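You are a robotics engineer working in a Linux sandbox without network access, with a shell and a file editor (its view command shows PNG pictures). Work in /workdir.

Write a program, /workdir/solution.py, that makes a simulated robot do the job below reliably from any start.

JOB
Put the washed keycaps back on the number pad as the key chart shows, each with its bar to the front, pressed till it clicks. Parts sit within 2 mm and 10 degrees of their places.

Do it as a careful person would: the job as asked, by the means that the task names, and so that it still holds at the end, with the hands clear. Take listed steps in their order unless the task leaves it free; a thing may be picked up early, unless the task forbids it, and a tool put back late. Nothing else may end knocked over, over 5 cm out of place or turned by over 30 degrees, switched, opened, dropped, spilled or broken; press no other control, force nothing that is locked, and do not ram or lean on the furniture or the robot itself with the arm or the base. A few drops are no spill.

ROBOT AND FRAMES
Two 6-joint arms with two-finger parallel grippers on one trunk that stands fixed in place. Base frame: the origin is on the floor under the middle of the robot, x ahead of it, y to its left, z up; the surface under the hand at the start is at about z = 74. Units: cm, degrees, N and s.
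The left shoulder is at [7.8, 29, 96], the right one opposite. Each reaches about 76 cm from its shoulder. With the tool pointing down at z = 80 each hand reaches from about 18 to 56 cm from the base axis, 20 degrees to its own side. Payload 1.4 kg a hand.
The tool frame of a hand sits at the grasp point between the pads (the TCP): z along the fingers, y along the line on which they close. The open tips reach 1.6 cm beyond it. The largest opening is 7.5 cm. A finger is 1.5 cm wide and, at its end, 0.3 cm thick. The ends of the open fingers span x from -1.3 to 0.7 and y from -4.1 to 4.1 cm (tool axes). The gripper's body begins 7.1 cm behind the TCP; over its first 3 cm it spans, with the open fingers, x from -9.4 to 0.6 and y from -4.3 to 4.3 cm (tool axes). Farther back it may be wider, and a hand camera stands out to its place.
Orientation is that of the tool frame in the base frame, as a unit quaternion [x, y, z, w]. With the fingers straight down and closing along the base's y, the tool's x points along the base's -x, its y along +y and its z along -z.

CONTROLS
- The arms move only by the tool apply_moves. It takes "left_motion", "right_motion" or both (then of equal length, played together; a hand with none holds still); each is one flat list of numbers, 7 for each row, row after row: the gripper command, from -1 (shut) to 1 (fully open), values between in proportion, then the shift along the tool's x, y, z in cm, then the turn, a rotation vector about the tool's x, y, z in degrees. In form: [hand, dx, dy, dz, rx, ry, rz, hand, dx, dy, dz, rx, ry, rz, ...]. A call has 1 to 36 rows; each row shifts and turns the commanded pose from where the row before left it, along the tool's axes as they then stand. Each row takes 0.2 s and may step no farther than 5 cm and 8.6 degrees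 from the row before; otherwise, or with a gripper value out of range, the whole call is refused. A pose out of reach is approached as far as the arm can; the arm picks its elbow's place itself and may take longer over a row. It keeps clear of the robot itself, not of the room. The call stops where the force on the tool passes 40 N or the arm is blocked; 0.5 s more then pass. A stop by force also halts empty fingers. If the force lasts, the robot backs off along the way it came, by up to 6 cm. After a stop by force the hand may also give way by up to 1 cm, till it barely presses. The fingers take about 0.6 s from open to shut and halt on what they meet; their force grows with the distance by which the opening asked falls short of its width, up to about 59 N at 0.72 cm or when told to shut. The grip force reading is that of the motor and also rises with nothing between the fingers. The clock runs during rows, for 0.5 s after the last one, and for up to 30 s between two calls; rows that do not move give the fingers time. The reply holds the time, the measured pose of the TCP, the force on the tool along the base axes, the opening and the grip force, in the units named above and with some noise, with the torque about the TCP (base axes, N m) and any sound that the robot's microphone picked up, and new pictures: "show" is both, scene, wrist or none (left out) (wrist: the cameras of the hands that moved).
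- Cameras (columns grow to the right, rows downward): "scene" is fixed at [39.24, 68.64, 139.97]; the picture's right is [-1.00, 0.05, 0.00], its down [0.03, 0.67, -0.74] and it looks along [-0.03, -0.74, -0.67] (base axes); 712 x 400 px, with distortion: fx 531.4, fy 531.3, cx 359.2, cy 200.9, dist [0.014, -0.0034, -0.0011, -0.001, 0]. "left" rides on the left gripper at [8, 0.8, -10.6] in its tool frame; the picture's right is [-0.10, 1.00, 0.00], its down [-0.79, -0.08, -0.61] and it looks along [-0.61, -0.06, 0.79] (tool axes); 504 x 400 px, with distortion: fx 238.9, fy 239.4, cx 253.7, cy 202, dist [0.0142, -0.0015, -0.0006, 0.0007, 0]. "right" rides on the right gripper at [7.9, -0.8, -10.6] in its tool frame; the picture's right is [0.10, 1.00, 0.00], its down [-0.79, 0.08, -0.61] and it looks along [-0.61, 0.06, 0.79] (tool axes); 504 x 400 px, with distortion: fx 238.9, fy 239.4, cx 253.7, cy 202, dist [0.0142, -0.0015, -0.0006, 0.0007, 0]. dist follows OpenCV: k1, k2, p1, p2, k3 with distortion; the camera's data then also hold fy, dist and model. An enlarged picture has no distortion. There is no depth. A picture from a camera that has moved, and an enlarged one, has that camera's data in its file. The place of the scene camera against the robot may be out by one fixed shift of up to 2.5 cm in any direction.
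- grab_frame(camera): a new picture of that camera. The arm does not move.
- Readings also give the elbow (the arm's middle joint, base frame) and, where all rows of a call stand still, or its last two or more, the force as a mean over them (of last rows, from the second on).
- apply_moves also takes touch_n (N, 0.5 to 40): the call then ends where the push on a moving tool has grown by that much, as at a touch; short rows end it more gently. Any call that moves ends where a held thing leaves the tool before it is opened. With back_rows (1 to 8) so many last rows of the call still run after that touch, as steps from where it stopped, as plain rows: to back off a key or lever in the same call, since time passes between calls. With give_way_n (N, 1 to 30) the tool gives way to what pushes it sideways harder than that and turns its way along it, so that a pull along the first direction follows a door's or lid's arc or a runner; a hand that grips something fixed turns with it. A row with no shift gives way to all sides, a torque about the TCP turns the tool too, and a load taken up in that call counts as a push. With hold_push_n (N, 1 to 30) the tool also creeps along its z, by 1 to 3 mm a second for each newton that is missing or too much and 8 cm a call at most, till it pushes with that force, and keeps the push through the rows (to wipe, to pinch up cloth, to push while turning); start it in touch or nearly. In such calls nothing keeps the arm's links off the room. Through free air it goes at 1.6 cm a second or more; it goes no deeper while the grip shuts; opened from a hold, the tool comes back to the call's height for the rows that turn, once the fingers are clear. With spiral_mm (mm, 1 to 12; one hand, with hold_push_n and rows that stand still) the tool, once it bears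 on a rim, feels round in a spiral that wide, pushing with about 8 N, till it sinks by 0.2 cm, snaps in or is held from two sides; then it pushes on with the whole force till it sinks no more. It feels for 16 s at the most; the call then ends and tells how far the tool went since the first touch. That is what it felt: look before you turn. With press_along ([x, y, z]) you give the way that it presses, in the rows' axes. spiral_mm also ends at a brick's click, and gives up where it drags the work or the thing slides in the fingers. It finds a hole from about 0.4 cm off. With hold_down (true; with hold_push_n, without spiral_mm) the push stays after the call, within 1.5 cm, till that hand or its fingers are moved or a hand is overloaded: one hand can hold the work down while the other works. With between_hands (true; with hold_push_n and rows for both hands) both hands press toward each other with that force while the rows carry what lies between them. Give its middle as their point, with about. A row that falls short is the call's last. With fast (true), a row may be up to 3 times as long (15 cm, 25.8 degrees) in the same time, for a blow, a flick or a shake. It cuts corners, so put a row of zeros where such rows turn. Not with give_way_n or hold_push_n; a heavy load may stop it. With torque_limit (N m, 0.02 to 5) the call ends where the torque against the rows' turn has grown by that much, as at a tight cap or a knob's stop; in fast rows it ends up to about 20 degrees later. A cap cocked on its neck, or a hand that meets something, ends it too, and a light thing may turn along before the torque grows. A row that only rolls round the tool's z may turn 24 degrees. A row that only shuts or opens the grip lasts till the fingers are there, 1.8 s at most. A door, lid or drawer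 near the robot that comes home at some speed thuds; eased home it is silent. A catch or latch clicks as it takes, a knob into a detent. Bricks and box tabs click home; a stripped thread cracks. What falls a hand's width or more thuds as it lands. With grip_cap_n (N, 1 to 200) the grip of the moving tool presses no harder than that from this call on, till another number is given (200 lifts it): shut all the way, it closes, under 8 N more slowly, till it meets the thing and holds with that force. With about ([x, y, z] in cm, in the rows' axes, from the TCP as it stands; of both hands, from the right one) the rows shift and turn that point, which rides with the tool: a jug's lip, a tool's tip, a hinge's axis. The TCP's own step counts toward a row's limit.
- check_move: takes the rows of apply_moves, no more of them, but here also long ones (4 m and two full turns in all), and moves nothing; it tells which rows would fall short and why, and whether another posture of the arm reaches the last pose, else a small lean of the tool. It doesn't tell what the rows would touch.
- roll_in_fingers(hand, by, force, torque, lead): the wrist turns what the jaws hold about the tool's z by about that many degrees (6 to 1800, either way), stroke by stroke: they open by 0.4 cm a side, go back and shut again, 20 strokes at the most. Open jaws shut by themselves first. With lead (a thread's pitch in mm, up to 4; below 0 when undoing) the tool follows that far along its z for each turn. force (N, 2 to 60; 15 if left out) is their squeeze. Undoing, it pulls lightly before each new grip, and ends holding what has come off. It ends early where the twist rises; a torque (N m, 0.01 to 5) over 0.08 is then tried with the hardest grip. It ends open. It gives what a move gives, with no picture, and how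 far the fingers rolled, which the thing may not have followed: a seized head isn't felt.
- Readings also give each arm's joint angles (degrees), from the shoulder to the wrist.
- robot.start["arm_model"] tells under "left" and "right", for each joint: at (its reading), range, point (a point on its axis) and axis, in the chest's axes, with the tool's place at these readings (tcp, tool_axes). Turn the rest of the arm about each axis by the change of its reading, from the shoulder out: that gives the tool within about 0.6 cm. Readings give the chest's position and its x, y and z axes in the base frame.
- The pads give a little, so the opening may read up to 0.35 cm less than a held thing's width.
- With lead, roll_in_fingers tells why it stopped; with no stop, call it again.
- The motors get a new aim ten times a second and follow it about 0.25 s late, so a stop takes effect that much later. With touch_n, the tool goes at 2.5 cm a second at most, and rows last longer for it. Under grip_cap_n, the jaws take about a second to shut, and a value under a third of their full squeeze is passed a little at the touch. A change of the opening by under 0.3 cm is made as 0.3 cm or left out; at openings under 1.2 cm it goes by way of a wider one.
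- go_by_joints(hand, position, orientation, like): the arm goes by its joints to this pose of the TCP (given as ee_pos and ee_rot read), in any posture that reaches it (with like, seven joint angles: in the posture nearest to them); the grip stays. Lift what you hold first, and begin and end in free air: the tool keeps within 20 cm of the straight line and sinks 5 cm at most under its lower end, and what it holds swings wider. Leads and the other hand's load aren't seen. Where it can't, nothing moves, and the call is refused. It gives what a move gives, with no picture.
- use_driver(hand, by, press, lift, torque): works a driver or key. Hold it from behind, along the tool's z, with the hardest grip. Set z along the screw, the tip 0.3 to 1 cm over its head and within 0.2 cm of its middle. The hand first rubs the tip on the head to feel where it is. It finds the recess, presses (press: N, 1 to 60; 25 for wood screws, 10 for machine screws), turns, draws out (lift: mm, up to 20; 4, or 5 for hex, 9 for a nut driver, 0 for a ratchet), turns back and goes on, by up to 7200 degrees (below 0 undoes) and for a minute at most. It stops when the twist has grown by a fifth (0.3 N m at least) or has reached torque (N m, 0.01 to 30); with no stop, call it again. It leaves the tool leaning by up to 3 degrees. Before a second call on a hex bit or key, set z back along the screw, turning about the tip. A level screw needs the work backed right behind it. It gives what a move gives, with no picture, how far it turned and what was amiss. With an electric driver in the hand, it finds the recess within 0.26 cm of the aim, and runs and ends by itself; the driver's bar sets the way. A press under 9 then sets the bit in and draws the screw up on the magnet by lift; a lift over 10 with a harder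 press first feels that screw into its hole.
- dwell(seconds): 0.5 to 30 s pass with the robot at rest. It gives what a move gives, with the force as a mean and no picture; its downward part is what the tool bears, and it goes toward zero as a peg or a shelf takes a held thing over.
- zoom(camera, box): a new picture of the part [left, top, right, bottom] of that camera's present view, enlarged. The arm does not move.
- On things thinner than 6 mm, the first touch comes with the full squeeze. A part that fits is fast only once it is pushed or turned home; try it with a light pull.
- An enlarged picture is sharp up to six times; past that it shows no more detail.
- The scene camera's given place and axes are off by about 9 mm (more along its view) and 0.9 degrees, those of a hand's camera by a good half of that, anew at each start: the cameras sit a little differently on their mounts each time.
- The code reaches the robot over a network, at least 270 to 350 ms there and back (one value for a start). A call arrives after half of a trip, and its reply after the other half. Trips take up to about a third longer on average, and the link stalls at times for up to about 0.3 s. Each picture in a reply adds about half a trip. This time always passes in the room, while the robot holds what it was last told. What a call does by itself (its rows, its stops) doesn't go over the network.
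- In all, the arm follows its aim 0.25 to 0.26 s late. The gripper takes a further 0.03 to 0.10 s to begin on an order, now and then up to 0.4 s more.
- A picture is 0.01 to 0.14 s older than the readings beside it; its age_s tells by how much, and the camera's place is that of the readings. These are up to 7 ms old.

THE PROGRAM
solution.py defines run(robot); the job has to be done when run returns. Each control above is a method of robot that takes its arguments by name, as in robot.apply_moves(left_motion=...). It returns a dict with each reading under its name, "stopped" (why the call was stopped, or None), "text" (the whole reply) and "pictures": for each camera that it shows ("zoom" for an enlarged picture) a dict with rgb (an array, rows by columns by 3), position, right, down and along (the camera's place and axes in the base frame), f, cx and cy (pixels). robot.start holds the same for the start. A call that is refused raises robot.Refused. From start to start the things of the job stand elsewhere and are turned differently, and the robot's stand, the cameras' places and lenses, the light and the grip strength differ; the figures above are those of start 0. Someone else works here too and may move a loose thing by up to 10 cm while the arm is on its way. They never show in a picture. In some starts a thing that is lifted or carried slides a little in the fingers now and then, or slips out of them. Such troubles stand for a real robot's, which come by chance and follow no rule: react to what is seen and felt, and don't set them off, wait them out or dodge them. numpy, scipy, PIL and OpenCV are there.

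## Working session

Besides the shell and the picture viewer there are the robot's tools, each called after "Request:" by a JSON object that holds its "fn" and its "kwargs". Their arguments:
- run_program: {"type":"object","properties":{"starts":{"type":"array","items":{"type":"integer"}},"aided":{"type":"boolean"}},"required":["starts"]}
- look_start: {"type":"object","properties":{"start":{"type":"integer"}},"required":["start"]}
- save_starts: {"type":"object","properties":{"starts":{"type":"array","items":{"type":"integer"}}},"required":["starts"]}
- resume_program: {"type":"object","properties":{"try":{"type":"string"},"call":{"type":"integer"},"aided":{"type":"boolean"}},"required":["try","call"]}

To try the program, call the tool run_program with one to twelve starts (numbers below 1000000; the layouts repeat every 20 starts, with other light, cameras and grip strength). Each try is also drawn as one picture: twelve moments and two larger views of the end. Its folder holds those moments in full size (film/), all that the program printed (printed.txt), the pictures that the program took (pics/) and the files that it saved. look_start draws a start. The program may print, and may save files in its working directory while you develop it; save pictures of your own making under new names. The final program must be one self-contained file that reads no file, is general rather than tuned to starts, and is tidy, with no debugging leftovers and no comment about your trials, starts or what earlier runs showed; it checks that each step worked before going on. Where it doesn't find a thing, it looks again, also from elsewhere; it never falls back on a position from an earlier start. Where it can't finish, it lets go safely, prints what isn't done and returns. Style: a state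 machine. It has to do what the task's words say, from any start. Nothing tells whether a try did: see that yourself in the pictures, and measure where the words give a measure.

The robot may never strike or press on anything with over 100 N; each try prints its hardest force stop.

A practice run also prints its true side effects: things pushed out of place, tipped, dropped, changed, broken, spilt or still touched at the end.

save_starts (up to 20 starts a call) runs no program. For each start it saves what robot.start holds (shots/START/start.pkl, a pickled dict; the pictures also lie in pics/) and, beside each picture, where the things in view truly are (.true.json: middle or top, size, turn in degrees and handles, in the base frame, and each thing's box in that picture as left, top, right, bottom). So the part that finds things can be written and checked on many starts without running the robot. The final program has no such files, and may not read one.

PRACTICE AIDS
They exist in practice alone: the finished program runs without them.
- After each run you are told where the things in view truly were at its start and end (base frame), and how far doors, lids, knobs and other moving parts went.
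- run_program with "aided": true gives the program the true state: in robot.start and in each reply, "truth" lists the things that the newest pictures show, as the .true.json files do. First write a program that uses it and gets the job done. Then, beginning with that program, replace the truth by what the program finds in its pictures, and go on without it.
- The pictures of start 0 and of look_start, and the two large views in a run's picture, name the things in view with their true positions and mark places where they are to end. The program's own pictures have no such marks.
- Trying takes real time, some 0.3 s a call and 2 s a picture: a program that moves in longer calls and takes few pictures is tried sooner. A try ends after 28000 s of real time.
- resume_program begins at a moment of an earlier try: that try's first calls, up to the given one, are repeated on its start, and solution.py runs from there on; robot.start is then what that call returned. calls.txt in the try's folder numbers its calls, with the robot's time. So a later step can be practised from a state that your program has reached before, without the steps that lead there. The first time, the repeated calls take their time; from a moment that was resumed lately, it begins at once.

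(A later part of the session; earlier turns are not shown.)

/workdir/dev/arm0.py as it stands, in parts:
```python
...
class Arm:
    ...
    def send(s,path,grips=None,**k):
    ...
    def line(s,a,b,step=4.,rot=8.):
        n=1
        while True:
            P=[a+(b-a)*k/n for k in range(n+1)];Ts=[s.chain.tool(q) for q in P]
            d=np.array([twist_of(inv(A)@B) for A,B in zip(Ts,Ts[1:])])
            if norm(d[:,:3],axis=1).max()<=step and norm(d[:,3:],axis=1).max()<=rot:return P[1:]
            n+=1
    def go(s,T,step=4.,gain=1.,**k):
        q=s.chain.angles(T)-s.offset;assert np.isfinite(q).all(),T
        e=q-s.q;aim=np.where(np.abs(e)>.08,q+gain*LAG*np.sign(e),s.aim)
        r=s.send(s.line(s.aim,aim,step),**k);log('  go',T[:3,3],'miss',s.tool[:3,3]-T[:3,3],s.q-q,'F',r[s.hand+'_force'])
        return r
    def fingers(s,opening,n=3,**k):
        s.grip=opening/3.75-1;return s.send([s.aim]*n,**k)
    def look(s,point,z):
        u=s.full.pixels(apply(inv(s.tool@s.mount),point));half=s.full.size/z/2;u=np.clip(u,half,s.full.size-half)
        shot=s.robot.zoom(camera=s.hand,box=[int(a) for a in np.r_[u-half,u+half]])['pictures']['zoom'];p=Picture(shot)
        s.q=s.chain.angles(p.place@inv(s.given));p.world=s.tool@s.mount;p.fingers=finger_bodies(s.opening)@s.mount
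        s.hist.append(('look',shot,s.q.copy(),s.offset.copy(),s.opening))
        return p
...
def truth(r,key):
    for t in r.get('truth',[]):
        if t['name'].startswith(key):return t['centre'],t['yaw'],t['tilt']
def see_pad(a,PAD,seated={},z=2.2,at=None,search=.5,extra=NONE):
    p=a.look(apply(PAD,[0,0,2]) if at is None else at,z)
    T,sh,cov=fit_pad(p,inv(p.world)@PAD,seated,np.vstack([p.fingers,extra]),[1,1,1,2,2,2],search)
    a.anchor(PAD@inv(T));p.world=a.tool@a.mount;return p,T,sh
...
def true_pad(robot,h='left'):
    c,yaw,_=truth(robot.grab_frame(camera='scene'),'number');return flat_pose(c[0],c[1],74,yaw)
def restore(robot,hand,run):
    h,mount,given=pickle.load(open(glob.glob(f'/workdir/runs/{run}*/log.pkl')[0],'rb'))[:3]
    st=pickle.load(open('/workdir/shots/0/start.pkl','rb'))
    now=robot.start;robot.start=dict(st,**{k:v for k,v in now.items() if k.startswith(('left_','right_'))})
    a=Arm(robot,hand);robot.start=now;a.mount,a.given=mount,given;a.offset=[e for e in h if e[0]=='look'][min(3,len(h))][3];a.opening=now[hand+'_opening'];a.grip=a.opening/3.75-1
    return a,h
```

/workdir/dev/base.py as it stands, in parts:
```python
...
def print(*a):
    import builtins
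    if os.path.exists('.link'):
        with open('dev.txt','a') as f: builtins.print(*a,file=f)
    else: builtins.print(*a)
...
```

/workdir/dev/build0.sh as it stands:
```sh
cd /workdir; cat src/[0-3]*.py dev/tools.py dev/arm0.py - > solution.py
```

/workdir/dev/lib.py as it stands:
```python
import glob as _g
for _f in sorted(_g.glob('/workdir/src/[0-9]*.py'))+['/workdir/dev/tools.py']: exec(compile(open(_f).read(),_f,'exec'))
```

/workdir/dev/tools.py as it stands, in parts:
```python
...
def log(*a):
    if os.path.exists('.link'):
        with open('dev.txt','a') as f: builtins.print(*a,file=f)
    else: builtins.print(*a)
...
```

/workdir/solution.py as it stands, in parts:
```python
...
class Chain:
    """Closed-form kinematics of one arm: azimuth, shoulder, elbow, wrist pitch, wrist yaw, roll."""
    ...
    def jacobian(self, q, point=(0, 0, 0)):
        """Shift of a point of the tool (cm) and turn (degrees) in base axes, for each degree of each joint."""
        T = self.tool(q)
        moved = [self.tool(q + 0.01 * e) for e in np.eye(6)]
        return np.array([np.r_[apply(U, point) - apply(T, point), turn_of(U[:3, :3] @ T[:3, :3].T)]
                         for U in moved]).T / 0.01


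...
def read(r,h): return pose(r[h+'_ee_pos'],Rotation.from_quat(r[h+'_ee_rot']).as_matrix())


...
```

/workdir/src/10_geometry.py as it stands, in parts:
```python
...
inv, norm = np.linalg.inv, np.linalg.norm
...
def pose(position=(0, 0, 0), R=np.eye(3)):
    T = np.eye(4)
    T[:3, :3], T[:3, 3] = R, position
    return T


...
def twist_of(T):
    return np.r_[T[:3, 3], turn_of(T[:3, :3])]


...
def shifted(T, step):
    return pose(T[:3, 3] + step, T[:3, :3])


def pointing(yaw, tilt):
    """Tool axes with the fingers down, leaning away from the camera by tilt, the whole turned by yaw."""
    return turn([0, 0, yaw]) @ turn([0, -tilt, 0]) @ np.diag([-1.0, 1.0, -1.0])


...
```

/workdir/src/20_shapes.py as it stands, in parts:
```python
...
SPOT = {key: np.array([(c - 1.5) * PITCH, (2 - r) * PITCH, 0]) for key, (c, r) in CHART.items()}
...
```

```bash
cd /workdir; sh dev/build0.sh <<'E'
def run(robot):
    L,h=restore(robot,'left','006')
    PAD=true_pad(robot)
    C=PAD@pose(SPOT['star']+[0,0,1.7])
    L.fingers(0,5,grip_cap_n=200)
    p,T,sh=see_pad(L,PAD,{'star':pose(SPOT['star']+[0,0,1.7])},2.5);log(sh,L.offset)
    G=pose([0,0,1.07+1.6],pointing(90,8))
    L.go(shifted(C@G,[0,0,1.5]))
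    for k in range(2):
        p,T,sh=see_pad(L,PAD,{'star':pose(SPOT['star']+[0,0,1.7])},2.5);log(sh,L.offset)
        L.go(shifted(C@G,[0,0,.3]))
    for F in (4,8,12,16,20,25,30):
        r=L.send([L.aim]*8,hold_push_n=F);log(F,r['text'][-600:],r['left_ee_pos'],r['left_force'],truth(robot.grab_frame(camera='left'),'star'),truth(robot.grab_frame(camera='scene'),'number'))
        L.aim=L.q.copy()
    L.go(shifted(L.tool,[0,0,3]))
    L.fingers(5)
    p=L.look(C[:3,3],4);log(truth(robot.grab_frame(camera='left'),'star'))
    pickle.dump((L.hist,L.mount,L.given),open('log.pkl','wb'))
E
```

```text
(no output)
```

Request:
{"fn": "resume_program", "kwargs": {"try": "006_start20", "call": 65, "aided": true}}

```text
start 20: the program crashed; ended at 74 s after 3 calls; force stops 0; side effects: none; picture: runs/009_start20/film.png
truly, at the start (base frame, cm): number pad middle [48.5, 5.0, 74.7], turned -90.0 degrees; lock keycap middle [39.6, 0.9, 74.5], turned -57.0 degrees; slash keycap middle [45.7, -8.4, 74.5], turned -91.0 degrees; star keycap middle [40.3, 17.8, 74.5], turned -68.0 degrees; minus keycap middle [36.8, 26.2, 74.5], turned -72.0 degrees; seven keycap middle [51.2, -6.4, 74.5], turned -27.0 degrees; eight keycap middle [58.1, 23.3, 74.5], turned -100.0 degrees; nine keycap middle [30.0, -7.2, 74.5], turned -62.0 degrees; plus keycap middle [34.1, 7.1, 74.5], turned -98.0 degrees; four keycap middle [55.6, 12.7, 74.5], turned -93.0 degrees; five keycap middle [54.7, -12.1, 74.5], turned -80.0 degrees; six keycap middle [38.9, -3.8, 74.5], turned -64.0 degrees; one keycap middle [55.8, -3.2, 74.5], turned -73.0 degrees; two keycap middle [45.5, -24.0, 74.5], turned -11.0 degrees; three keycap middle [53.9, 22.4, 74.5], turned -109.0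 degrees; enter keycap middle [50.9, 27.0, 74.5], turned -128.0 degrees
truly, at the end (base frame, cm): number pad middle [48.6, 5.0, 74.7], turned -89.0 degrees; lock keycap middle [39.6, 0.9, 74.5], turned -57.0 degrees; slash keycap middle [45.7, -8.4, 74.5], turned -91.0 degrees; star keycap middle [52.4, 4.1, 76.4], turned -89.0 degrees; minus keycap middle [36.8, 26.2, 74.5], turned -72.0 degrees; seven keycap middle [51.2, -6.4, 74.5], turned -27.0 degrees; eight keycap middle [58.1, 23.3, 74.5], turned -100.0 degrees; nine keycap middle [30.0, -7.2, 74.5], turned -62.0 degrees; plus keycap middle [34.1, 7.1, 74.5], turned -98.0 degrees; four keycap middle [55.6, 12.7, 74.5], turned -93.0 degrees; five keycap middle [54.7, -12.1, 74.5], turned -80.0 degrees; six keycap middle [38.9, -3.8, 74.5], turned -64.0 degrees; one keycap middle [55.8, -3.2, 74.5], turned -73.0 degrees; two keycap middle [45.5, -24.0, 74.5], turned -11.0 degrees; three keycap middle [53.9, 22.4, 74.5], turned -109.0 degrees; enter keycap middle [50.9, 27.0, 74.5], turned -128.0 degrees
Traceback (most recent call last):
  File "solution.py", line 565, in run
    L.go(shifted(C@G,[0,0,1.5]))
    ~~~~^^^^^^^^^^^^^^^^^^^^^^^^
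  File "solution.py", line 494, in go
    q=s.chain.angles(T)-s.offset;assert np.isfinite(q).all(),T
                                        ~~~~~~~~~~~~~~~~~~^^
AssertionError: [[-0.99 -0.02  0.14 52.43]
 [-0.02  1.    0.    4.11]
 [-0.14  0.   -0.99 79.87]
 [ 0.    0.    0.    1.  ]]
```

```bash
cd /workdir; sed -i 's/G=pose(\[0,0,1.07+1.6\],pointing(90,8))/R=pointing(62,15);G=pose(np.array([0,0,1.07])-R@[0.4,0,1.6],R)/' solution.py; tail -16 solution.py | head -8
```

```text
    PAD=true_pad(robot)
    C=PAD@pose(SPOT['star']+[0,0,1.7])
    L.fingers(0,5,grip_cap_n=200)
    p,T,sh=see_pad(L,PAD,{'star':pose(SPOT['star']+[0,0,1.7])},2.5);log(sh,L.offset)
    R=pointing(62,15);G=pose(np.array([0,0,1.07])-R@[0.4,0,1.6],R)
    L.go(shifted(C@G,[0,0,1.5]))
    for k in range(2):
        p,T,sh=see_pad(L,PAD,{'star':pose(SPOT['star']+[0,0,1.7])},2.5);log(sh,L.offset)
```

Request:
{"fn": "resume_program", "kwargs": {"try": "006_start20", "call": 65, "aided": true}}

```text
start 20: the program crashed; ended at 100 s after 29 calls; force stops 0; side effects: none; picture: runs/010_start20/film.png
truly, at the start (base frame, cm): number pad middle [48.5, 5.0, 74.7], turned -90.0 degrees; lock keycap middle [39.6, 0.9, 74.5], turned -57.0 degrees; slash keycap middle [45.7, -8.4, 74.5], turned -91.0 degrees; star keycap middle [40.3, 17.8, 74.5], turned -68.0 degrees; minus keycap middle [36.8, 26.2, 74.5], turned -72.0 degrees; seven keycap middle [51.2, -6.4, 74.5], turned -27.0 degrees; eight keycap middle [58.1, 23.3, 74.5], turned -100.0 degrees; nine keycap middle [30.0, -7.2, 74.5], turned -62.0 degrees; plus keycap middle [34.1, 7.1, 74.5], turned -98.0 degrees; four keycap middle [55.6, 12.7, 74.5], turned -93.0 degrees; five keycap middle [54.7, -12.1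, 74.5], turned -80.0 degrees; six keycap middle [38.9, -3.8, 74.5], turned -64.0 degrees; one keycap middle [55.8, -3.2, 74.5], turned -73.0 degrees; two keycap middle [45.5, -24.0, 74.5], turned -11.0 degrees; three keycap middle [53.9, 22.4, 74.5], turned -109.0 degrees; enter keycap middle [50.9, 27.0, 74.5], turned -128.0 degrees
truly, at the end (base frame, cm): number pad middle [48.6, 5.0, 74.7], turned -89.0 degrees; lock keycap middle [39.6, 0.9, 74.5], turned -57.0 degrees; slash keycap middle [45.7, -8.4, 74.5], turned -91.0 degrees; star keycap middle [52.4, 4.1, 76.4], turned -98.0 degrees; minus keycap middle [36.8, 26.2, 74.5], turned -72.0 degrees; seven keycap middle [51.2, -6.4, 74.5], turned -27.0 degrees; eight keycap middle [58.1, 23.3, 74.5], turned -100.0 degrees; nine keycap middle [30.0, -7.2, 74.5], turned -62.0 degrees; plus keycap middle [34.1, 7.1, 74.5], turned -98.0 degrees; four keycap middle [55.6, 12.7, 74.5], turned -93.0 degrees; five keycap middle [54.7, -12.1, 74.5], turned -80.0 degrees; six keycap middle [38.9, -3.8, 74.5], turned -64.0 degrees; one keycap middle [55.8, -3.2, 74.5], turned -73.0 degrees; three keycap middle [53.9, 22.4, 74.5], turned -109.0 degrees; enter keycap middle [50.9, 27.0, 74.5], turned -128.0 degrees; zero keycap middle [54.7, -20.9, 74.5], turned -100.0 degrees
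Traceback (most recent call last):
  File "solution.py", line 572, in run
    L.go(shifted(L.tool,[0,0,3]))
    ~~~~^^^^^^^^^^^^^^^^^^^^^^^^^
  File "solution.py", line 494, in go
    q=s.chain.angles(T)-s.offset;assert np.isfinite(q).all(),T
                                        ~~~~~~~~~~~~~~~~~~^^
AssertionError: [[-0.85  0.45  0.26 54.93]
 [ 0.44  0.89 -0.12  2.53]
 [-0.28  0.01 -0.96 77.97]
 [ 0.    0.    0.    1.  ]]
```

```bash
cd /workdir; cat runs/010*/dev.txt | grep -v '^right_\|^chest\|^left_\(rot\|elbow\|joint\)' | cut -c1-400
```

```text
0.9571788413098237 [ 0.9   5.   -8.46  6.52  0.15 -0.51]
  go [52.4   4.13 79.92] miss [ 0.36 -0.1   1.41] [ 0.06 -1.33 -0.51  0.56  0.23 -0.39] F [6.4, -3.4, -0.4]
0.979539641943734 [ 0.53  4.03 -6.55  5.61  0.76 -0.64]
  go [52.4   4.13 78.72] miss [ 0.27 -0.    1.46] [ 0.09 -2.4   1.49 -0.62  0.16 -0.08] F [-1.7, 0.2, 1.0]
0.9790575916230366 [ 0.51  3.89 -6.7   5.77  0.8  -0.62]
  go [52.4   4.13 78.72] miss [ 0.32 -0.3   1.49] [-0.2  -1.45 -0.43  0.48  0.3  -0.1 ] F [1.2, 0.0, 0.9]
4 t_grasp_force: 45.3
left joints allow a turn about the tool's z of: [120.0, -120.0]
8 sp_force: 45.5
left joints allow a turn about the tool's z of: [120.0, -120.0]
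12 sp_force: 45.5
left joints allow a turn about the tool's z of: [120.0, -120.0]
16 p_force: 45.3
left joints allow a turn about the tool's z of: [120.0, -120.0]
20 e: 45.7
left joints allow a turn about the tool's z of: [120.0, -120.0]
   TEXT ['left hand out of reach, approached as far as the arm can: row 2 (row 2: the arm is stretched; short by 0.0 cm and 0.0 degrees)']
25 each, approached as far as the arm can: row 2 (row 2: the arm is stretched; short by 0.0 cm and 0.0 degrees)
left joints allow a turn about the tool's z of: [30.0, -120.0]
   TEXT ['left hand out of reach, approached as far as the arm can: row 2 (row 2: the arm is stretched; short by 0.0 cm and 0.0 degrees)']
30 reach, approached as far as the arm can: row 2 (row 2: the arm is stretched; short by 0.0 cm and 0.0 degrees)
left joints allow a turn about the tool's z of: [120.0, -30.0]
```

```bash
cd /workdir; cat runs/010*/dev.txt | tail -24 | cut -c1-400; cat runs/010*/calls.txt | tail -26
```

```text
right_force: [1.0, 0.4, 0.6]
right_mean force: [0.79, -0.04, 0.03]
right_torque: [-0.02, 0.03, -0.02]
right_opening: 7.5
right_grasp_force: 0.1
right_joint angles: [-26.4, -0.2, 0.0, 109.2, 70.9, 90.1, -26.4]
right_elbow: [7.69, -30.8, 122.4]
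left joints allow a turn about the tool's z of: [30.0, -120.0]
chest position: [-0.04, -0.01, 95.99]
chest axes: [[1.0, 0.0, 0.0005], [0.0, 1.0, 0.0], [-0.0005, 0.0, 1.0]] [55.59, 1.36, 75.73] [-8.7, 4.9, 20.2] ([52.4, 4.1, 76.4], -98.0, 0) ([48.6, 5.0, 74.7], -89.0, 0)
   TEXT ['left hand out of reach, approached as far as the arm can: row 2 (row 2: the arm is stretched; short by 0.0 cm and 0.0 degrees)']
30 reach, approached as far as the arm can: row 2 (row 2: the arm is stretched; short by 0.0 cm and 0.0 degrees)
right_ee_pos: [25.82, -42.07, 96.07]
right_ee_rot: [0.0, 1.0, -0.001, 0.001]
right_force: [0.9, -0.2, 0.0]
right_mean force: [0.43, 0.02, 0.05]
right_torque: [0.02, 0.04, -0.01]
right_opening: 7.5
right_grasp_force: 0.0
right_joint angles: [-26.4, -0.3, 0.0, 109.2, 70.9, 90.1, -26.4]
right_elbow: [7.69, -30.8, 122.4]
left joints allow a turn about the tool's z of: [120.0, -30.0]
chest position: [-0.04, -0.01, 95.99]
chest axes: [[1.0, 0.0, 0.0005], [0.0, 1.0, 0.0], [-0.0005, 0.0, 1.0]] [55.6, 1.35, 75.69] [-8.2, 5.2, 22.3] ([52.4, 4.1, 76.4], -98.0, 0) ([48.6, 5.0, 74.7], -89.0, 0)
69 75.3 s apply_moves
70 75.6 s zoom
71 76.8 s apply_moves
72 77.3 s zoom
73 78.5 s apply_moves
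74 81.0 s apply_moves
75 81.3 s grab_frame
76 81.8 s grab_frame
77 84.3 s apply_moves
78 84.7 s grab_frame
79 85.1 s grab_frame
80 87.8 s apply_moves
81 88.1 s grab_frame
82 88.5 s grab_frame
83 91.1 s apply_moves
84 91.4 s grab_frame
85 91.9 s grab_frame
86 94.5 s apply_moves
87 94.8 s grab_frame
88 95.3 s grab_frame
89 96.7 s apply_moves
90 97.1 s grab_frame
91 97.6 s grab_frame
92 99.0 s apply_moves
93 99.3 s grab_frame
94 99.8 s grab_frame
```

View /workdir/runs/010_start20/film.png

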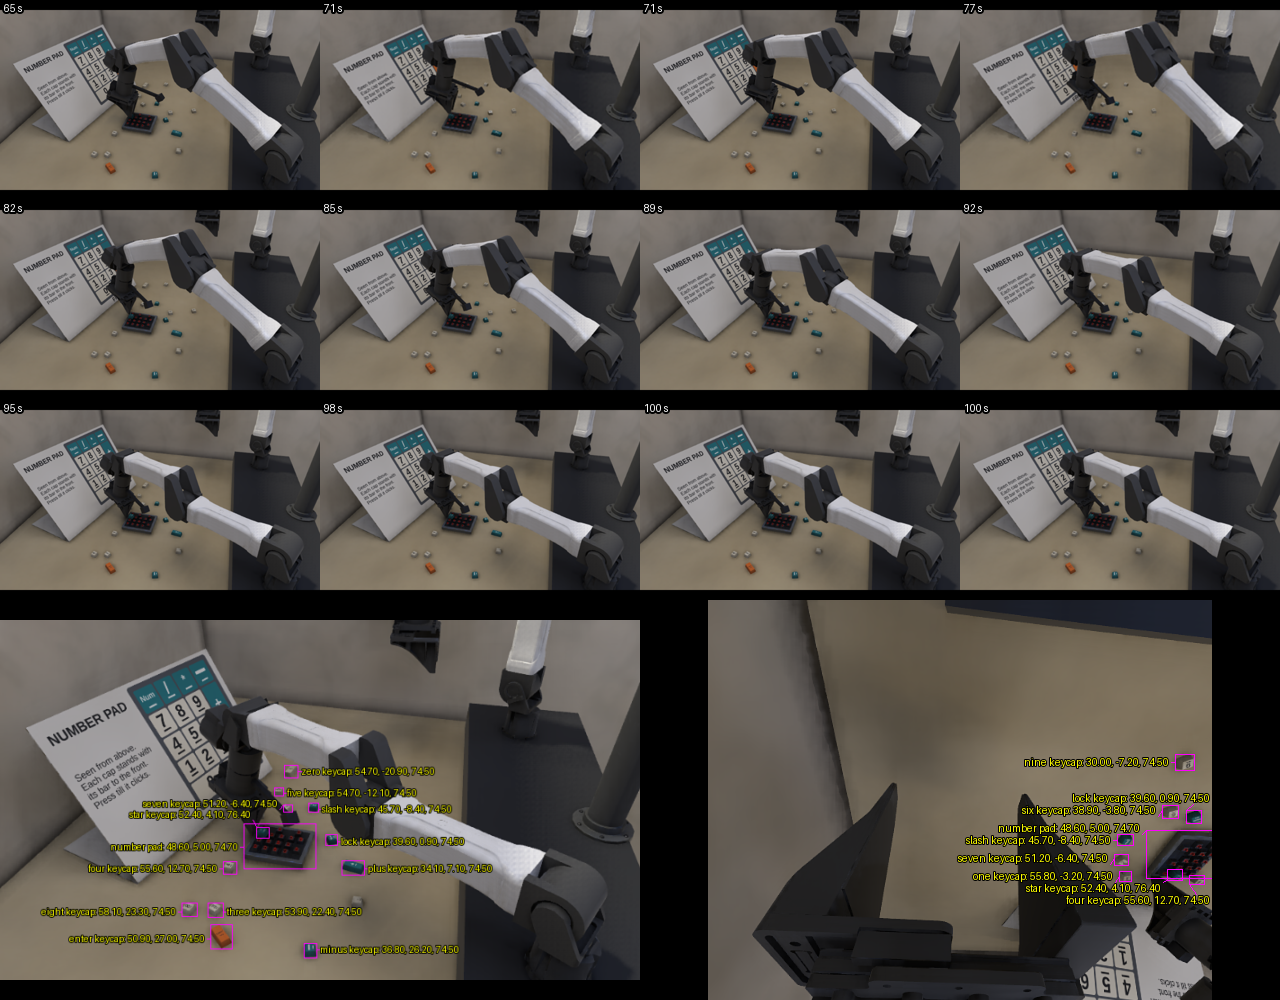

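```bash
cd /workdir; cat > /tmp/a.py <<'E'
exec(open('/workdir/dev/lib.py').read())
h,m,g=pickle.load(open('runs/006_start20/log.pkl','rb'))[:3]
ch=Chain(pickle.load(open('shots/0/start.pkl','rb')),'left')
for e in h:
    if e[0]=='move':
        _,path,q,r=e;J=ch.jacobian(q);F=np.array(r['left_force']);M=np.array(r['left_torque'])
        tau=np.degrees(J[:3].T@F/100)+J[3:].T@M
        print(q.round(1),'dq',path[-1]-q,'F',F,'tau',tau, r['left_mean force'] if 'left_mean force' in r else '')
E
python3 /tmp/a.py; grep -n "run(robot)" -A14 runs/007_start20/solution.py
```

```text
[17.1 19.4 87.2 73.9  0.6 16.8] dq [-0.16  0.61  0.32 -0.4  -0.14  0.35] F [-0.3 -0.4  0.4] tau [-0.03 -0.05  0.08  0.15 -0.06 -0.07] 
[-30.1  52.   49.4  72.6   1.  -10.1] dq [-0.1   0.89 -0.56  0.59  0.39 -0.23] F [-1.1  1.2 -0.2] tau [0.18 0.27 0.49 0.36 0.03 0.07] 
[-20.5  26.1 103.5  36.5   9.3 -40.8] dq [ 0.13 -1.07  0.58 -0.53  0.72 -0.37] F [ 2.9 -0.9 -0.8] tau [ 0.06 -0.13 -0.94 -0.61  0.03 -0.05] 
[-20.2  31.  100.7  35.3   9.3 -40.3] dq [ 0.16  0.55 -0.42 -0.22  0.7   0.21] F [-3.   1.3  0.5] tau [ 0.06  0.42  1.23  0.77 -0.03  0.09] 
[-20.2  32.7 101.9  32.9   9.5 -40.5] dq [ 0.22  0.84  0.32 -0.53  0.56  0.38] F [-0.1 -0.2  1. ] tau [-0.06 -0.29 -0.14  0.04 -0.04 -0.02] 
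[-20.2  32.7 102.1  32.7   9.2 -40.1] dq [ 0.14  0.84 -1.09  0.83 -0.44  0.3 ] F [-1.3 -0.3 -0.3] tau [-0.28  0.33  0.53  0.28 -0.13  0.02] 
[-20.6  32.  103.   32.    9.9 -40.7] dq [-0.3  -1.1   0.44 -0.81  0.36 -0.27] F [ 1.3 -0.1 -1.3] tau [ 0.16  0.22 -0.24 -0.25  0.02 -0.06] 
[-20.2  32.5 101.8  32.6   8.9 -39.6] dq [-0.01  0.87 -0.61  0.64 -0.48  0.28] F [-1.8 -0.6  0.1] tau [-0.43  0.23  0.57  0.33 -0.14  0.01] 
[-20.2  32.7 101.6  32.9   8.8 -39.5] dq [ 0.03  0.71 -0.38  0.37 -0.36  0.12] F [-2.  -1.  -0.6] tau [-0.54  0.53  0.78  0.41 -0.24 -0.06] [-1.42, 0.35, 0.53]
[-20.2  27.7  99.8  39.4   8.8 -39.6] dq [ 0.02 -0.82 -0.63  0.65 -0.38  0.21] F [ 1.2 -0.9 -1.9] tau [-0.15  0.33 -0.24 -0.4  -0.03 -0.06] 
[-30.3  62.5  37.1  64.1   7.  -27.9] dq [-0.26  1.43 -1.51  1.37 -0.49  0.41] F [-4.6  3.7 -0.8] tau [0.45 1.32 1.85 1.4  0.13 0.16] 
[-30.7  62.4  39.7  62.5   7.8 -28.6] dq [-0.16 -1.39  0.32 -0.79  0.14 -0.06] F [ 4.5 -1.6 -1.1] tau [ 0.45 -0.21 -1.04 -1.07  0.14 -0.03] 
[-30.3  63.5  36.3  64.2   7.2 -28.1] dq [ 0.12  1.05 -0.63  0.67 -0.3   0.19] F [-7.1  3.8  0.5] tau [-0.17  1.05  2.11  1.89 -0.04  0.16] 
[-29.9  63.5  37.6  63.3   6.7 -28.1] dq [ 0.19 -1.46  1.09 -0.99 -0.31  0.16] F [ 2.6 -1.6 -1. ] tau [-0.02  0.03 -0.57 -0.67  0.01 -0.08] 
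[-30.2  63.4  38.2  62.6   7.  -28.2] dq [-0.09 -1.21  0.38 -0.37  0.43  0.26] F [ 5.2 -2.9  0. ] tau [ 0.02 -1.05 -1.75 -1.44 -0.03 -0.09] 
[-30.2  63.4  37.4  63.3   7.  -28.7] dq [-0.06 -1.17 -0.45  0.21  0.71 -0.29] F [-1.4  0.2 -1.5] tau [-0.3   0.92  0.72  0.29 -0.14  0.01] 
[-30.2  63.6  38.4  62.1   7.3 -28.6] dq [-0.05  1.03  0.28 -0.24  0.54  0.55] F [ 1.7 -0.8  4. ] tau [ 0.08 -2.31 -1.58 -0.5  -0.03 -0.03] 
[-30.1  64.4  36.9  63.5   7.1 -28.7] dq [-0.14  1.19 -0.43 -0.08  0.72 -0.43] F [-4.5  2.9  0.5] tau [0.14 0.67 1.4  1.26 0.02 0.11] 
[-30.1  64.4  36.7  63.5   7.1 -28.8] dq [-0.23  1.27 -0.13 -0.46  0.73 -0.41] F [-4.8  2.9  1.9] tau [0.07 0.02 1.11 1.31 0.01 0.1 ] 
[-30.1  64.5  36.6  63.6   7.1 -28.8] dq [-0.17  1.33  0.16 -0.82  0.72 -0.35] F [-2.   1.1  2.6] tau [-0.04 -0.87  0.01  0.55 -0.05  0.05] 
[-30.1  64.5  36.6  63.5   7.1 -28.8] dq [-0.17  1.48  0.29 -1.1   0.72 -0.35] F [-1.2  0.5  4.1] tau [-0.09 -1.79 -0.66  0.29 -0.04  0.02] 
[-30.2  64.5  36.8  63.4   7.2 -28.8] dq [-0.07  1.8   0.35 -1.38  0.65 -0.38] F [ 2.1 -1.5  5.9] tau [-0.14 -3.38 -2.27 -0.68 -0.08 -0.06] 
[-30.2  64.4  36.9  63.2   7.2 -28.7] dq [-0.11  2.06  0.42 -1.7   0.66 -0.42] F [-0.7  1.   5.6] tau [ 0.27 -2.6  -1.14  0.19  0.03  0.03] 
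[-30.2  64.6  36.7  63.3   7.2 -28.8] dq [-0.04  2.21  0.79 -2.24  0.64 -0.35] F [-0.7  0.3  6.9] tau [-0.07 -3.29 -1.56  0.11 -0.05  0.03] 
[-30.2  64.6  36.8  63.2   7.2 -28.8] dq [-0.09  2.65  1.   -2.88  0.66 -0.4 ] F [-3.   1.7  8.4] tau [-0.   -3.65 -1.26  0.65 -0.04  0.04] 
[-30.2  64.7  36.6  63.3   7.2 -28.8] dq [-0.08  3.01  1.43 -3.67  0.65 -0.39] F [ 0.1 -0.3  9.6] tau [-0.13 -4.88 -2.62 -0.23 -0.06  0.  ] 
[-30.2  64.7  36.8  63.2   7.2 -28.8] dq [-0.07  3.51  1.46 -4.2   0.65 -0.38] F [-1.8  0.1 11.6] tau [-0.4  -5.53 -2.58  0.21 -0.15 -0.03] 
[-30.2  64.7  36.8  63.1   7.2 -28.8] dq [-0.06  4.18  1.69 -5.1   0.65 -0.37] F [-2.9  1.4 13.4] tau [-0.11 -6.15 -2.59  0.56 -0.05  0.04] 
[-30.2  64.8  36.7  63.1   7.2 -28.9] dq [-0.11  4.97  1.89 -6.09  0.65 -0.31] F [-0.5  0.7 15.1] tau [ 0.2  -7.43 -3.73 -0.04  0.    0.01] 
[-30.2  64.4  36.5  63.8   7.1 -28.8] dq [-0.1   5.38  2.11 -6.82  0.71 -0.4 ] F [-0.1  1.3  0.5] tau [ 0.58 -0.13  0.07  0.16  0.17  0.04] [-0.33, 0.34, 0.19]
[-30.2  63.8  32.1  69.6   7.5 -28.9] dq [-0.08 -1.67 -0.6   0.46  0.33 -0.27] F [-3.2  1.9 -0.8] tau [ 0.02  0.88  1.13  0.83 -0.02  0.06] 
552:def run(robot):
553-    T=read(robot.start,'left');d=T[:3,:3].T@[0,0,-.7]
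554-    for i in range(10):
555-        r=robot.apply_moves(left_motion=[-1,*(d/2),0,0,0]*2,show='none')
556-        t=robot.zoom(camera='left',box=[200,140,310,227])
557-        log(i,r['left_ee_pos'],r['left_force'],r['left_opening'],truth(t,'star'),truth(t,'number'),[l for l in r['text'].split('\n') if not l.startswith(('left_','right_','chest','clock','left joints','truth'))])
558-        if r['stopped']:break
```

```bash
cd /workdir; cat >> dev/arm0.py <<'E'
K=np.array([80,80,80,10,10,10])*np.pi/180
def push_q(a,F,point=(0,0,1.6),q=None):
    q=a.q if q is None else q
    J=a.chain.jacobian(q+a.offset,point);tau=np.degrees(J[:3].T@np.array(F)/100)
    return q+tau/K
def restore2(robot,hand,run,back=0):
    a,h=restore(robot,hand,run);a.aim=[e for e in h if e[0]=='move'][-1-back][1][-1].copy();a.offset=[e for e in h if e[0]=='look'][-2][3].copy();return a
E
sh dev/build0.sh <<'E'
def run(robot):
    L=restore2(robot,'left','006')
    PAD=true_pad(robot);S={'star':pose(SPOT['star']+[0,0,1.7])}
    C=PAD@S['star']
    L.fingers(0,5,grip_cap_n=200)
    p,T,sh=see_pad(L,PAD,S,2.5);log(sh,L.offset)
    R=pointing(62,20);G=pose(np.array([0,0,1.07])-R@[0.54,0,1.55],R)
    L.go(shifted(C@G,[0,0,1.5]))
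    for k in range(3):
        p,T,sh=see_pad(L,PAD,S,2.5);log(sh,L.offset,twist_of(inv(C@G)@L.tool))
        L.go(shifted(C@G,[0,0,.4-.2*k]))
    p,T,sh=see_pad(L,PAD,S,2.5);log(sh,L.offset,twist_of(inv(C@G)@L.tool))
    for F in (3,6,10,14,18,22,26,30,34):
        q=push_q(L,[0,0,-F])+[0,.8,.3,0,0,0]
        r=L.send(L.line(L.aim,q,1)+[q]*2);log(F,L.aim-L.q,r['left_ee_pos'],r['left_mean force'],truth(robot.zoom(camera='left',box=[150,120,350,279]),'star'))
        if r['stopped']:break
    L.go(shifted(L.tool,[-1,0,3]))
    L.fingers(5)
    p=L.look(C[:3,3],4);log(truth(robot.grab_frame(camera='left'),'star'))
    pickle.dump((L.hist,L.mount,L.given),open('log.pkl','wb'))
E
```

```text
(no output)
```

Request:
{"fn": "resume_program", "kwargs": {"try": "006_start20", "call": 65, "aided": true}}

```text
start 20: the program crashed; ended at 99 s after 26 calls; force stops 0; side effects: kp star is still touched; picture: runs/011_start20/film.png
truly, at the start (base frame, cm): number pad middle [48.5, 5.0, 74.7], turned -90.0 degrees; lock keycap middle [39.6, 0.9, 74.5], turned -57.0 degrees; slash keycap middle [45.7, -8.4, 74.5], turned -91.0 degrees; star keycap middle [40.3, 17.8, 74.5], turned -68.0 degrees; minus keycap middle [36.8, 26.2, 74.5], turned -72.0 degrees; seven keycap middle [51.2, -6.4, 74.5], turned -27.0 degrees; eight keycap middle [58.1, 23.3, 74.5], turned -100.0 degrees; nine keycap middle [30.0, -7.2, 74.5], turned -62.0 degrees; plus keycap middle [34.1, 7.1, 74.5], turned -98.0 degrees; four keycap middle [55.6, 12.7, 74.5], turned -93.0 degrees; five keycap middle [54.7, -12.1, 74.5], turned -80.0 degrees; six keycap middle [38.9, -3.8, 74.5], turned -64.0 degrees; one keycap middle [55.8, -3.2, 74.5], turned -73.0 degrees;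 two keycap middle [45.5, -24.0, 74.5], turned -11.0 degrees; three keycap middle [53.9, 22.4, 74.5], turned -109.0 degrees; enter keycap middle [50.9, 27.0, 74.5], turned -128.0 degrees
truly, at the end (base frame, cm): number pad middle [48.6, 5.0, 74.7], turned -89.0 degrees; lock keycap middle [39.6, 0.9, 74.5], turned -57.0 degrees; slash keycap middle [45.7, -8.4, 74.5], turned -91.0 degrees; star keycap middle [52.4, 4.1, 76.5], turned -89.0 degrees; minus keycap middle [36.8, 26.2, 74.5], turned -72.0 degrees; seven keycap middle [51.2, -6.4, 74.5], turned -27.0 degrees; eight keycap middle [58.1, 23.3, 74.5], turned -100.0 degrees; nine keycap middle [30.0, -7.2, 74.5], turned -62.0 degrees; plus keycap middle [34.1, 7.1, 74.5], turned -98.0 degrees; four keycap middle [55.6, 12.7, 74.5], turned -93.0 degrees; five keycap middle [54.7, -12.1, 74.5], turned -80.0 degrees; six keycap middle [38.9, -3.8, 74.5], turned -64.0 degrees; one keycap middle [55.8, -3.2, 74.5], turned -73.0 degrees; two keycap middle [45.5, -24.0, 74.5], turned -11.0 degrees; three keycap middle [53.9, 22.4, 74.5], turned -109.0 degrees; enter keycap middle [50.9, 27.0, 74.5], turned -128.0 degrees
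Traceback (most recent call last):
  File "solution.py", line 579, in run
    r=L.send(L.line(L.aim,q,1)+[q]*2);log(F,L.aim-L.q,r['left_ee_pos'],r['left_mean force'],truth(robot.zoom(camera='left',box=[150,120,350,279]),'star'))
                                                                       ~^^^^^^^^^^^^^^^^^^^
KeyError: 'left_mean force'
```

```bash
cd /workdir; cat runs/011*/dev.txt | cut -c1-300
```

```text
0.9561952440550688 [ 0.9   5.01 -8.47  6.53  0.14 -0.51]
  go [52.41  4.12 79.91] miss [-0.06  0.19 -0.25] [ 0.15  0.44 -0.34  0.46  0.02 -0.16] F [3.7, -2.0, -0.5]
0.26450742240215924 [ 0.73  4.56 -6.69  5.19  0.01 -0.38] [ 0.12 -0.02 -0.87  0.12  0.5  -0.01]
  go [52.41  4.12 78.81] miss [ 0.07 -0.    0.22] [-0.04 -0.22 -0.06  0.08  0.19  0.16] F [-3.2, 1.3, 0.4]
0.2958748221906117 [ 0.7   3.67 -5.18  3.88 -0.03 -0.78] [-0.28 -0.   -0.67 -0.03 -0.94 -0.18]
  go [52.41  4.12 78.61] miss [-0.05  0.03 -0.19] [-0.05  0.1   0.24 -0.24  0.21 -0.15] F [0.9, 0.1, 0.8]
0.28998505231689087 [ 0.87  3.59 -4.92  3.57 -0.52 -0.55] [ 0.07  0.05  0.03  0.33 -0.05 -0.02]
  go [52.41  4.12 78.41] miss [-0.06 -0.06 -0.08] [-0.08  0.19 -0.21  0.18 -0.02 -0.09] F [-6.4, 2.8, 0.8]
0.30321592649310875 [ 1.15  3.6  -5.09  3.71 -0.64 -0.34] [ 0.02  0.14  0.01  0.1   0.1  -0.03]
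3 [-0.01  1.38  1.07  0.25 -0.05  0.06] [51.67, 3.74, 78.91] [-0.14, 0.59, 4.4] ([52.4, 4.1, 76.5], -89.0, 10)
6 [-0.03  2.93  1.28  1.64  0.03 -0.02] [51.62, 3.79, 78.74] [-1.41, 0.93, 7.59] ([52.4, 4.1, 76.5], -90.0, 13)
10 [ 0.07  4.32  2.2   2.42  0.04 -0.03] [51.5, 3.77, 78.55] [-0.91, 0.39, 11.02] ([52.4, 4.1, 76.4], -90.0, 15)
14 [-0.02  5.67  3.41  2.97  0.05  0.03] [51.47, 3.78, 78.44] [-1.27, 0.39, 15.38] ([52.4, 4.1, 76.4], -90.0, 16)
18 [ 0.08  7.49  3.41  4.34  0.03 -0.02] [51.32, 3.78, 78.3] [-1.94, 1.5, 19.47] ([52.3, 4.1, 76.5], -90.0, 16)
22 [ 0.03  8.45  4.86  4.38 -0.04  0.07] [51.1, 3.89, 78.0] [-0.03, 0.04, 23.13] ([52.3, 4.1, 76.5], -90.0, 16)
26 [ 0.05  9.81  5.32  5.36  0.01 -0.04] [50.93, 3.94, 77.57] [-1.05, 0.73, 26.94] ([52.3, 4.1, 76.5], -90.0, 16)
   TEXT ['stops so far: 1', 'stopped in row 4 (left hand): the arm was blocked (hand on something outside); the commanded pose is now the measured one']
```

```bash
cd /workdir; ls runs/011*/pics | head -40; cat dev/mont.py; python3 dev/mont.py 3 $(ls runs/011*/pics/*zoom*.png | head -9)
```

```text
080_scene.json
080_scene.png
082_zoom.json
082_zoom.png
084_zoom.json
084_zoom.png
087_zoom.json
087_zoom.png
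089_zoom.json
089_zoom.png
091_zoom.json
091_zoom.png
094_zoom.json
094_zoom.png
096_zoom.json
096_zoom.png
098_zoom.json
098_zoom.png
101_zoom.json
101_zoom.png
103_zoom.json
103_zoom.png
105_zoom.json
105_zoom.png
108_zoom.json
108_zoom.png
import sys,cv2,numpy as np
out=sys.argv[1];n=int(sys.argv[2]);fs=sys.argv[3:]
ims=[cv2.imread(f) for f in fs]
H=max(i.shape[0] for i in ims);W=max(i.shape[1] for i in ims)
T=[]
for f,i in zip(fs,ims):
    t=np.zeros((H,W,3),np.uint8);t[:i.shape[0],:i.shape[1]]=i
    cv2.putText(t,f.split('/')[-1][:-4],(3,14),0,0.5,(0,255,255),1);T.append(t)
while len(T)%n:T.append(T[0]*0)
cv2.imwrite(out,np.vstack([np.hstack(T[i:i+n]) for i in range(0,len(T),n)]))Traceback (most recent call last):
  File "/workdir/dev/mont.py", line 2, in <module>
    out=sys.argv[1];n=int(sys.argv[2]);fs=sys.argv[3:]
                      ~~~^^^^^^^^^^^^^
ValueError: invalid literal for int() with base 10: 'runs/011_start20/pics/082_zoom.png'
```

View /workdir/v/m.png

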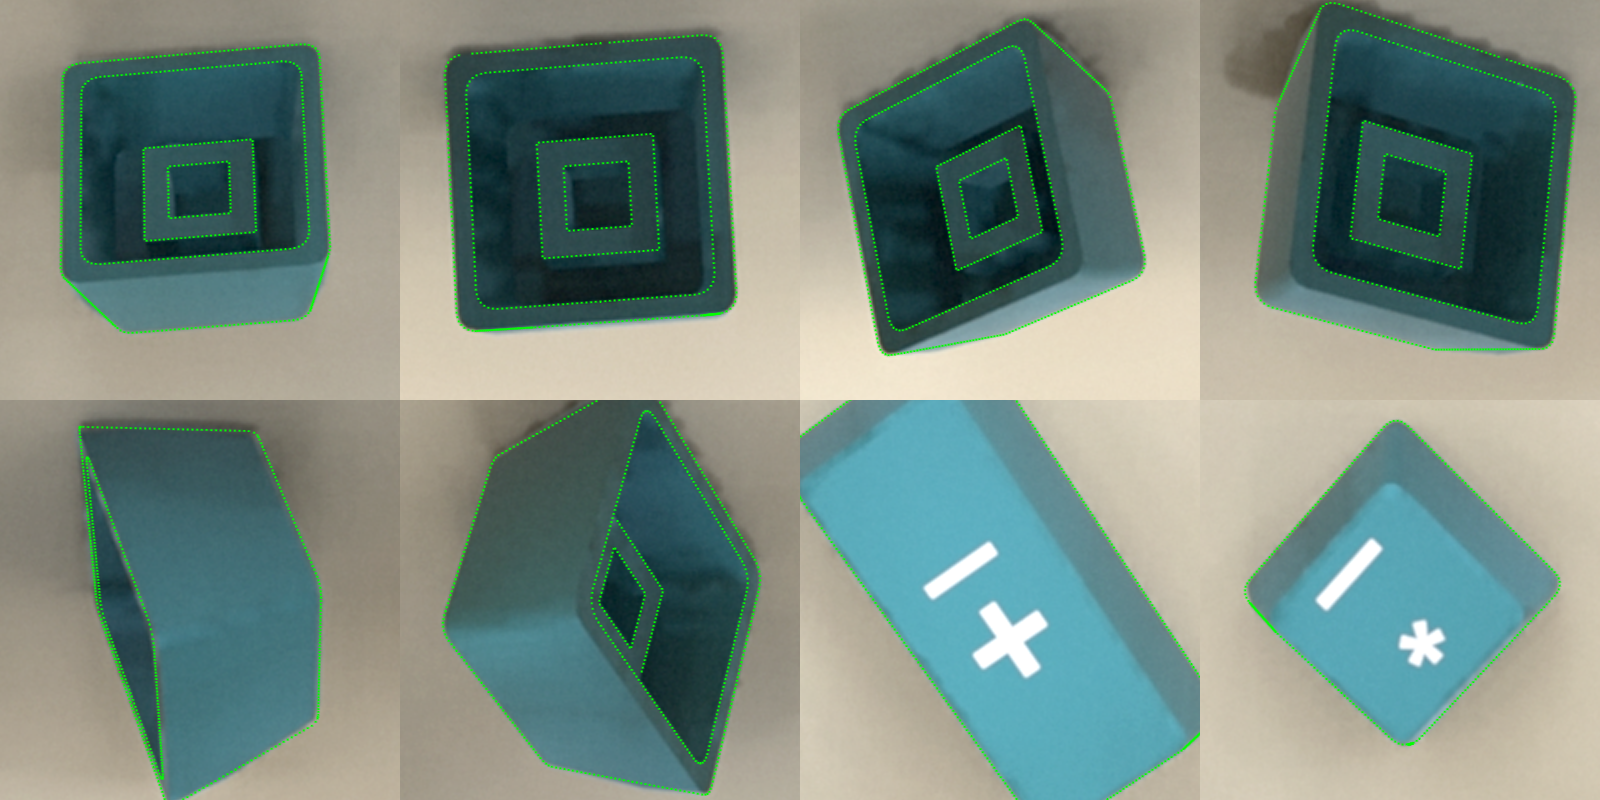

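```bash
cd /workdir; python3 dev/mont.py v/m.png 3 $(ls runs/011*/pics/*zoom*.png | sed -n '1p;2p;5p;6p;9p;12p')
```

```text
(no output)
```

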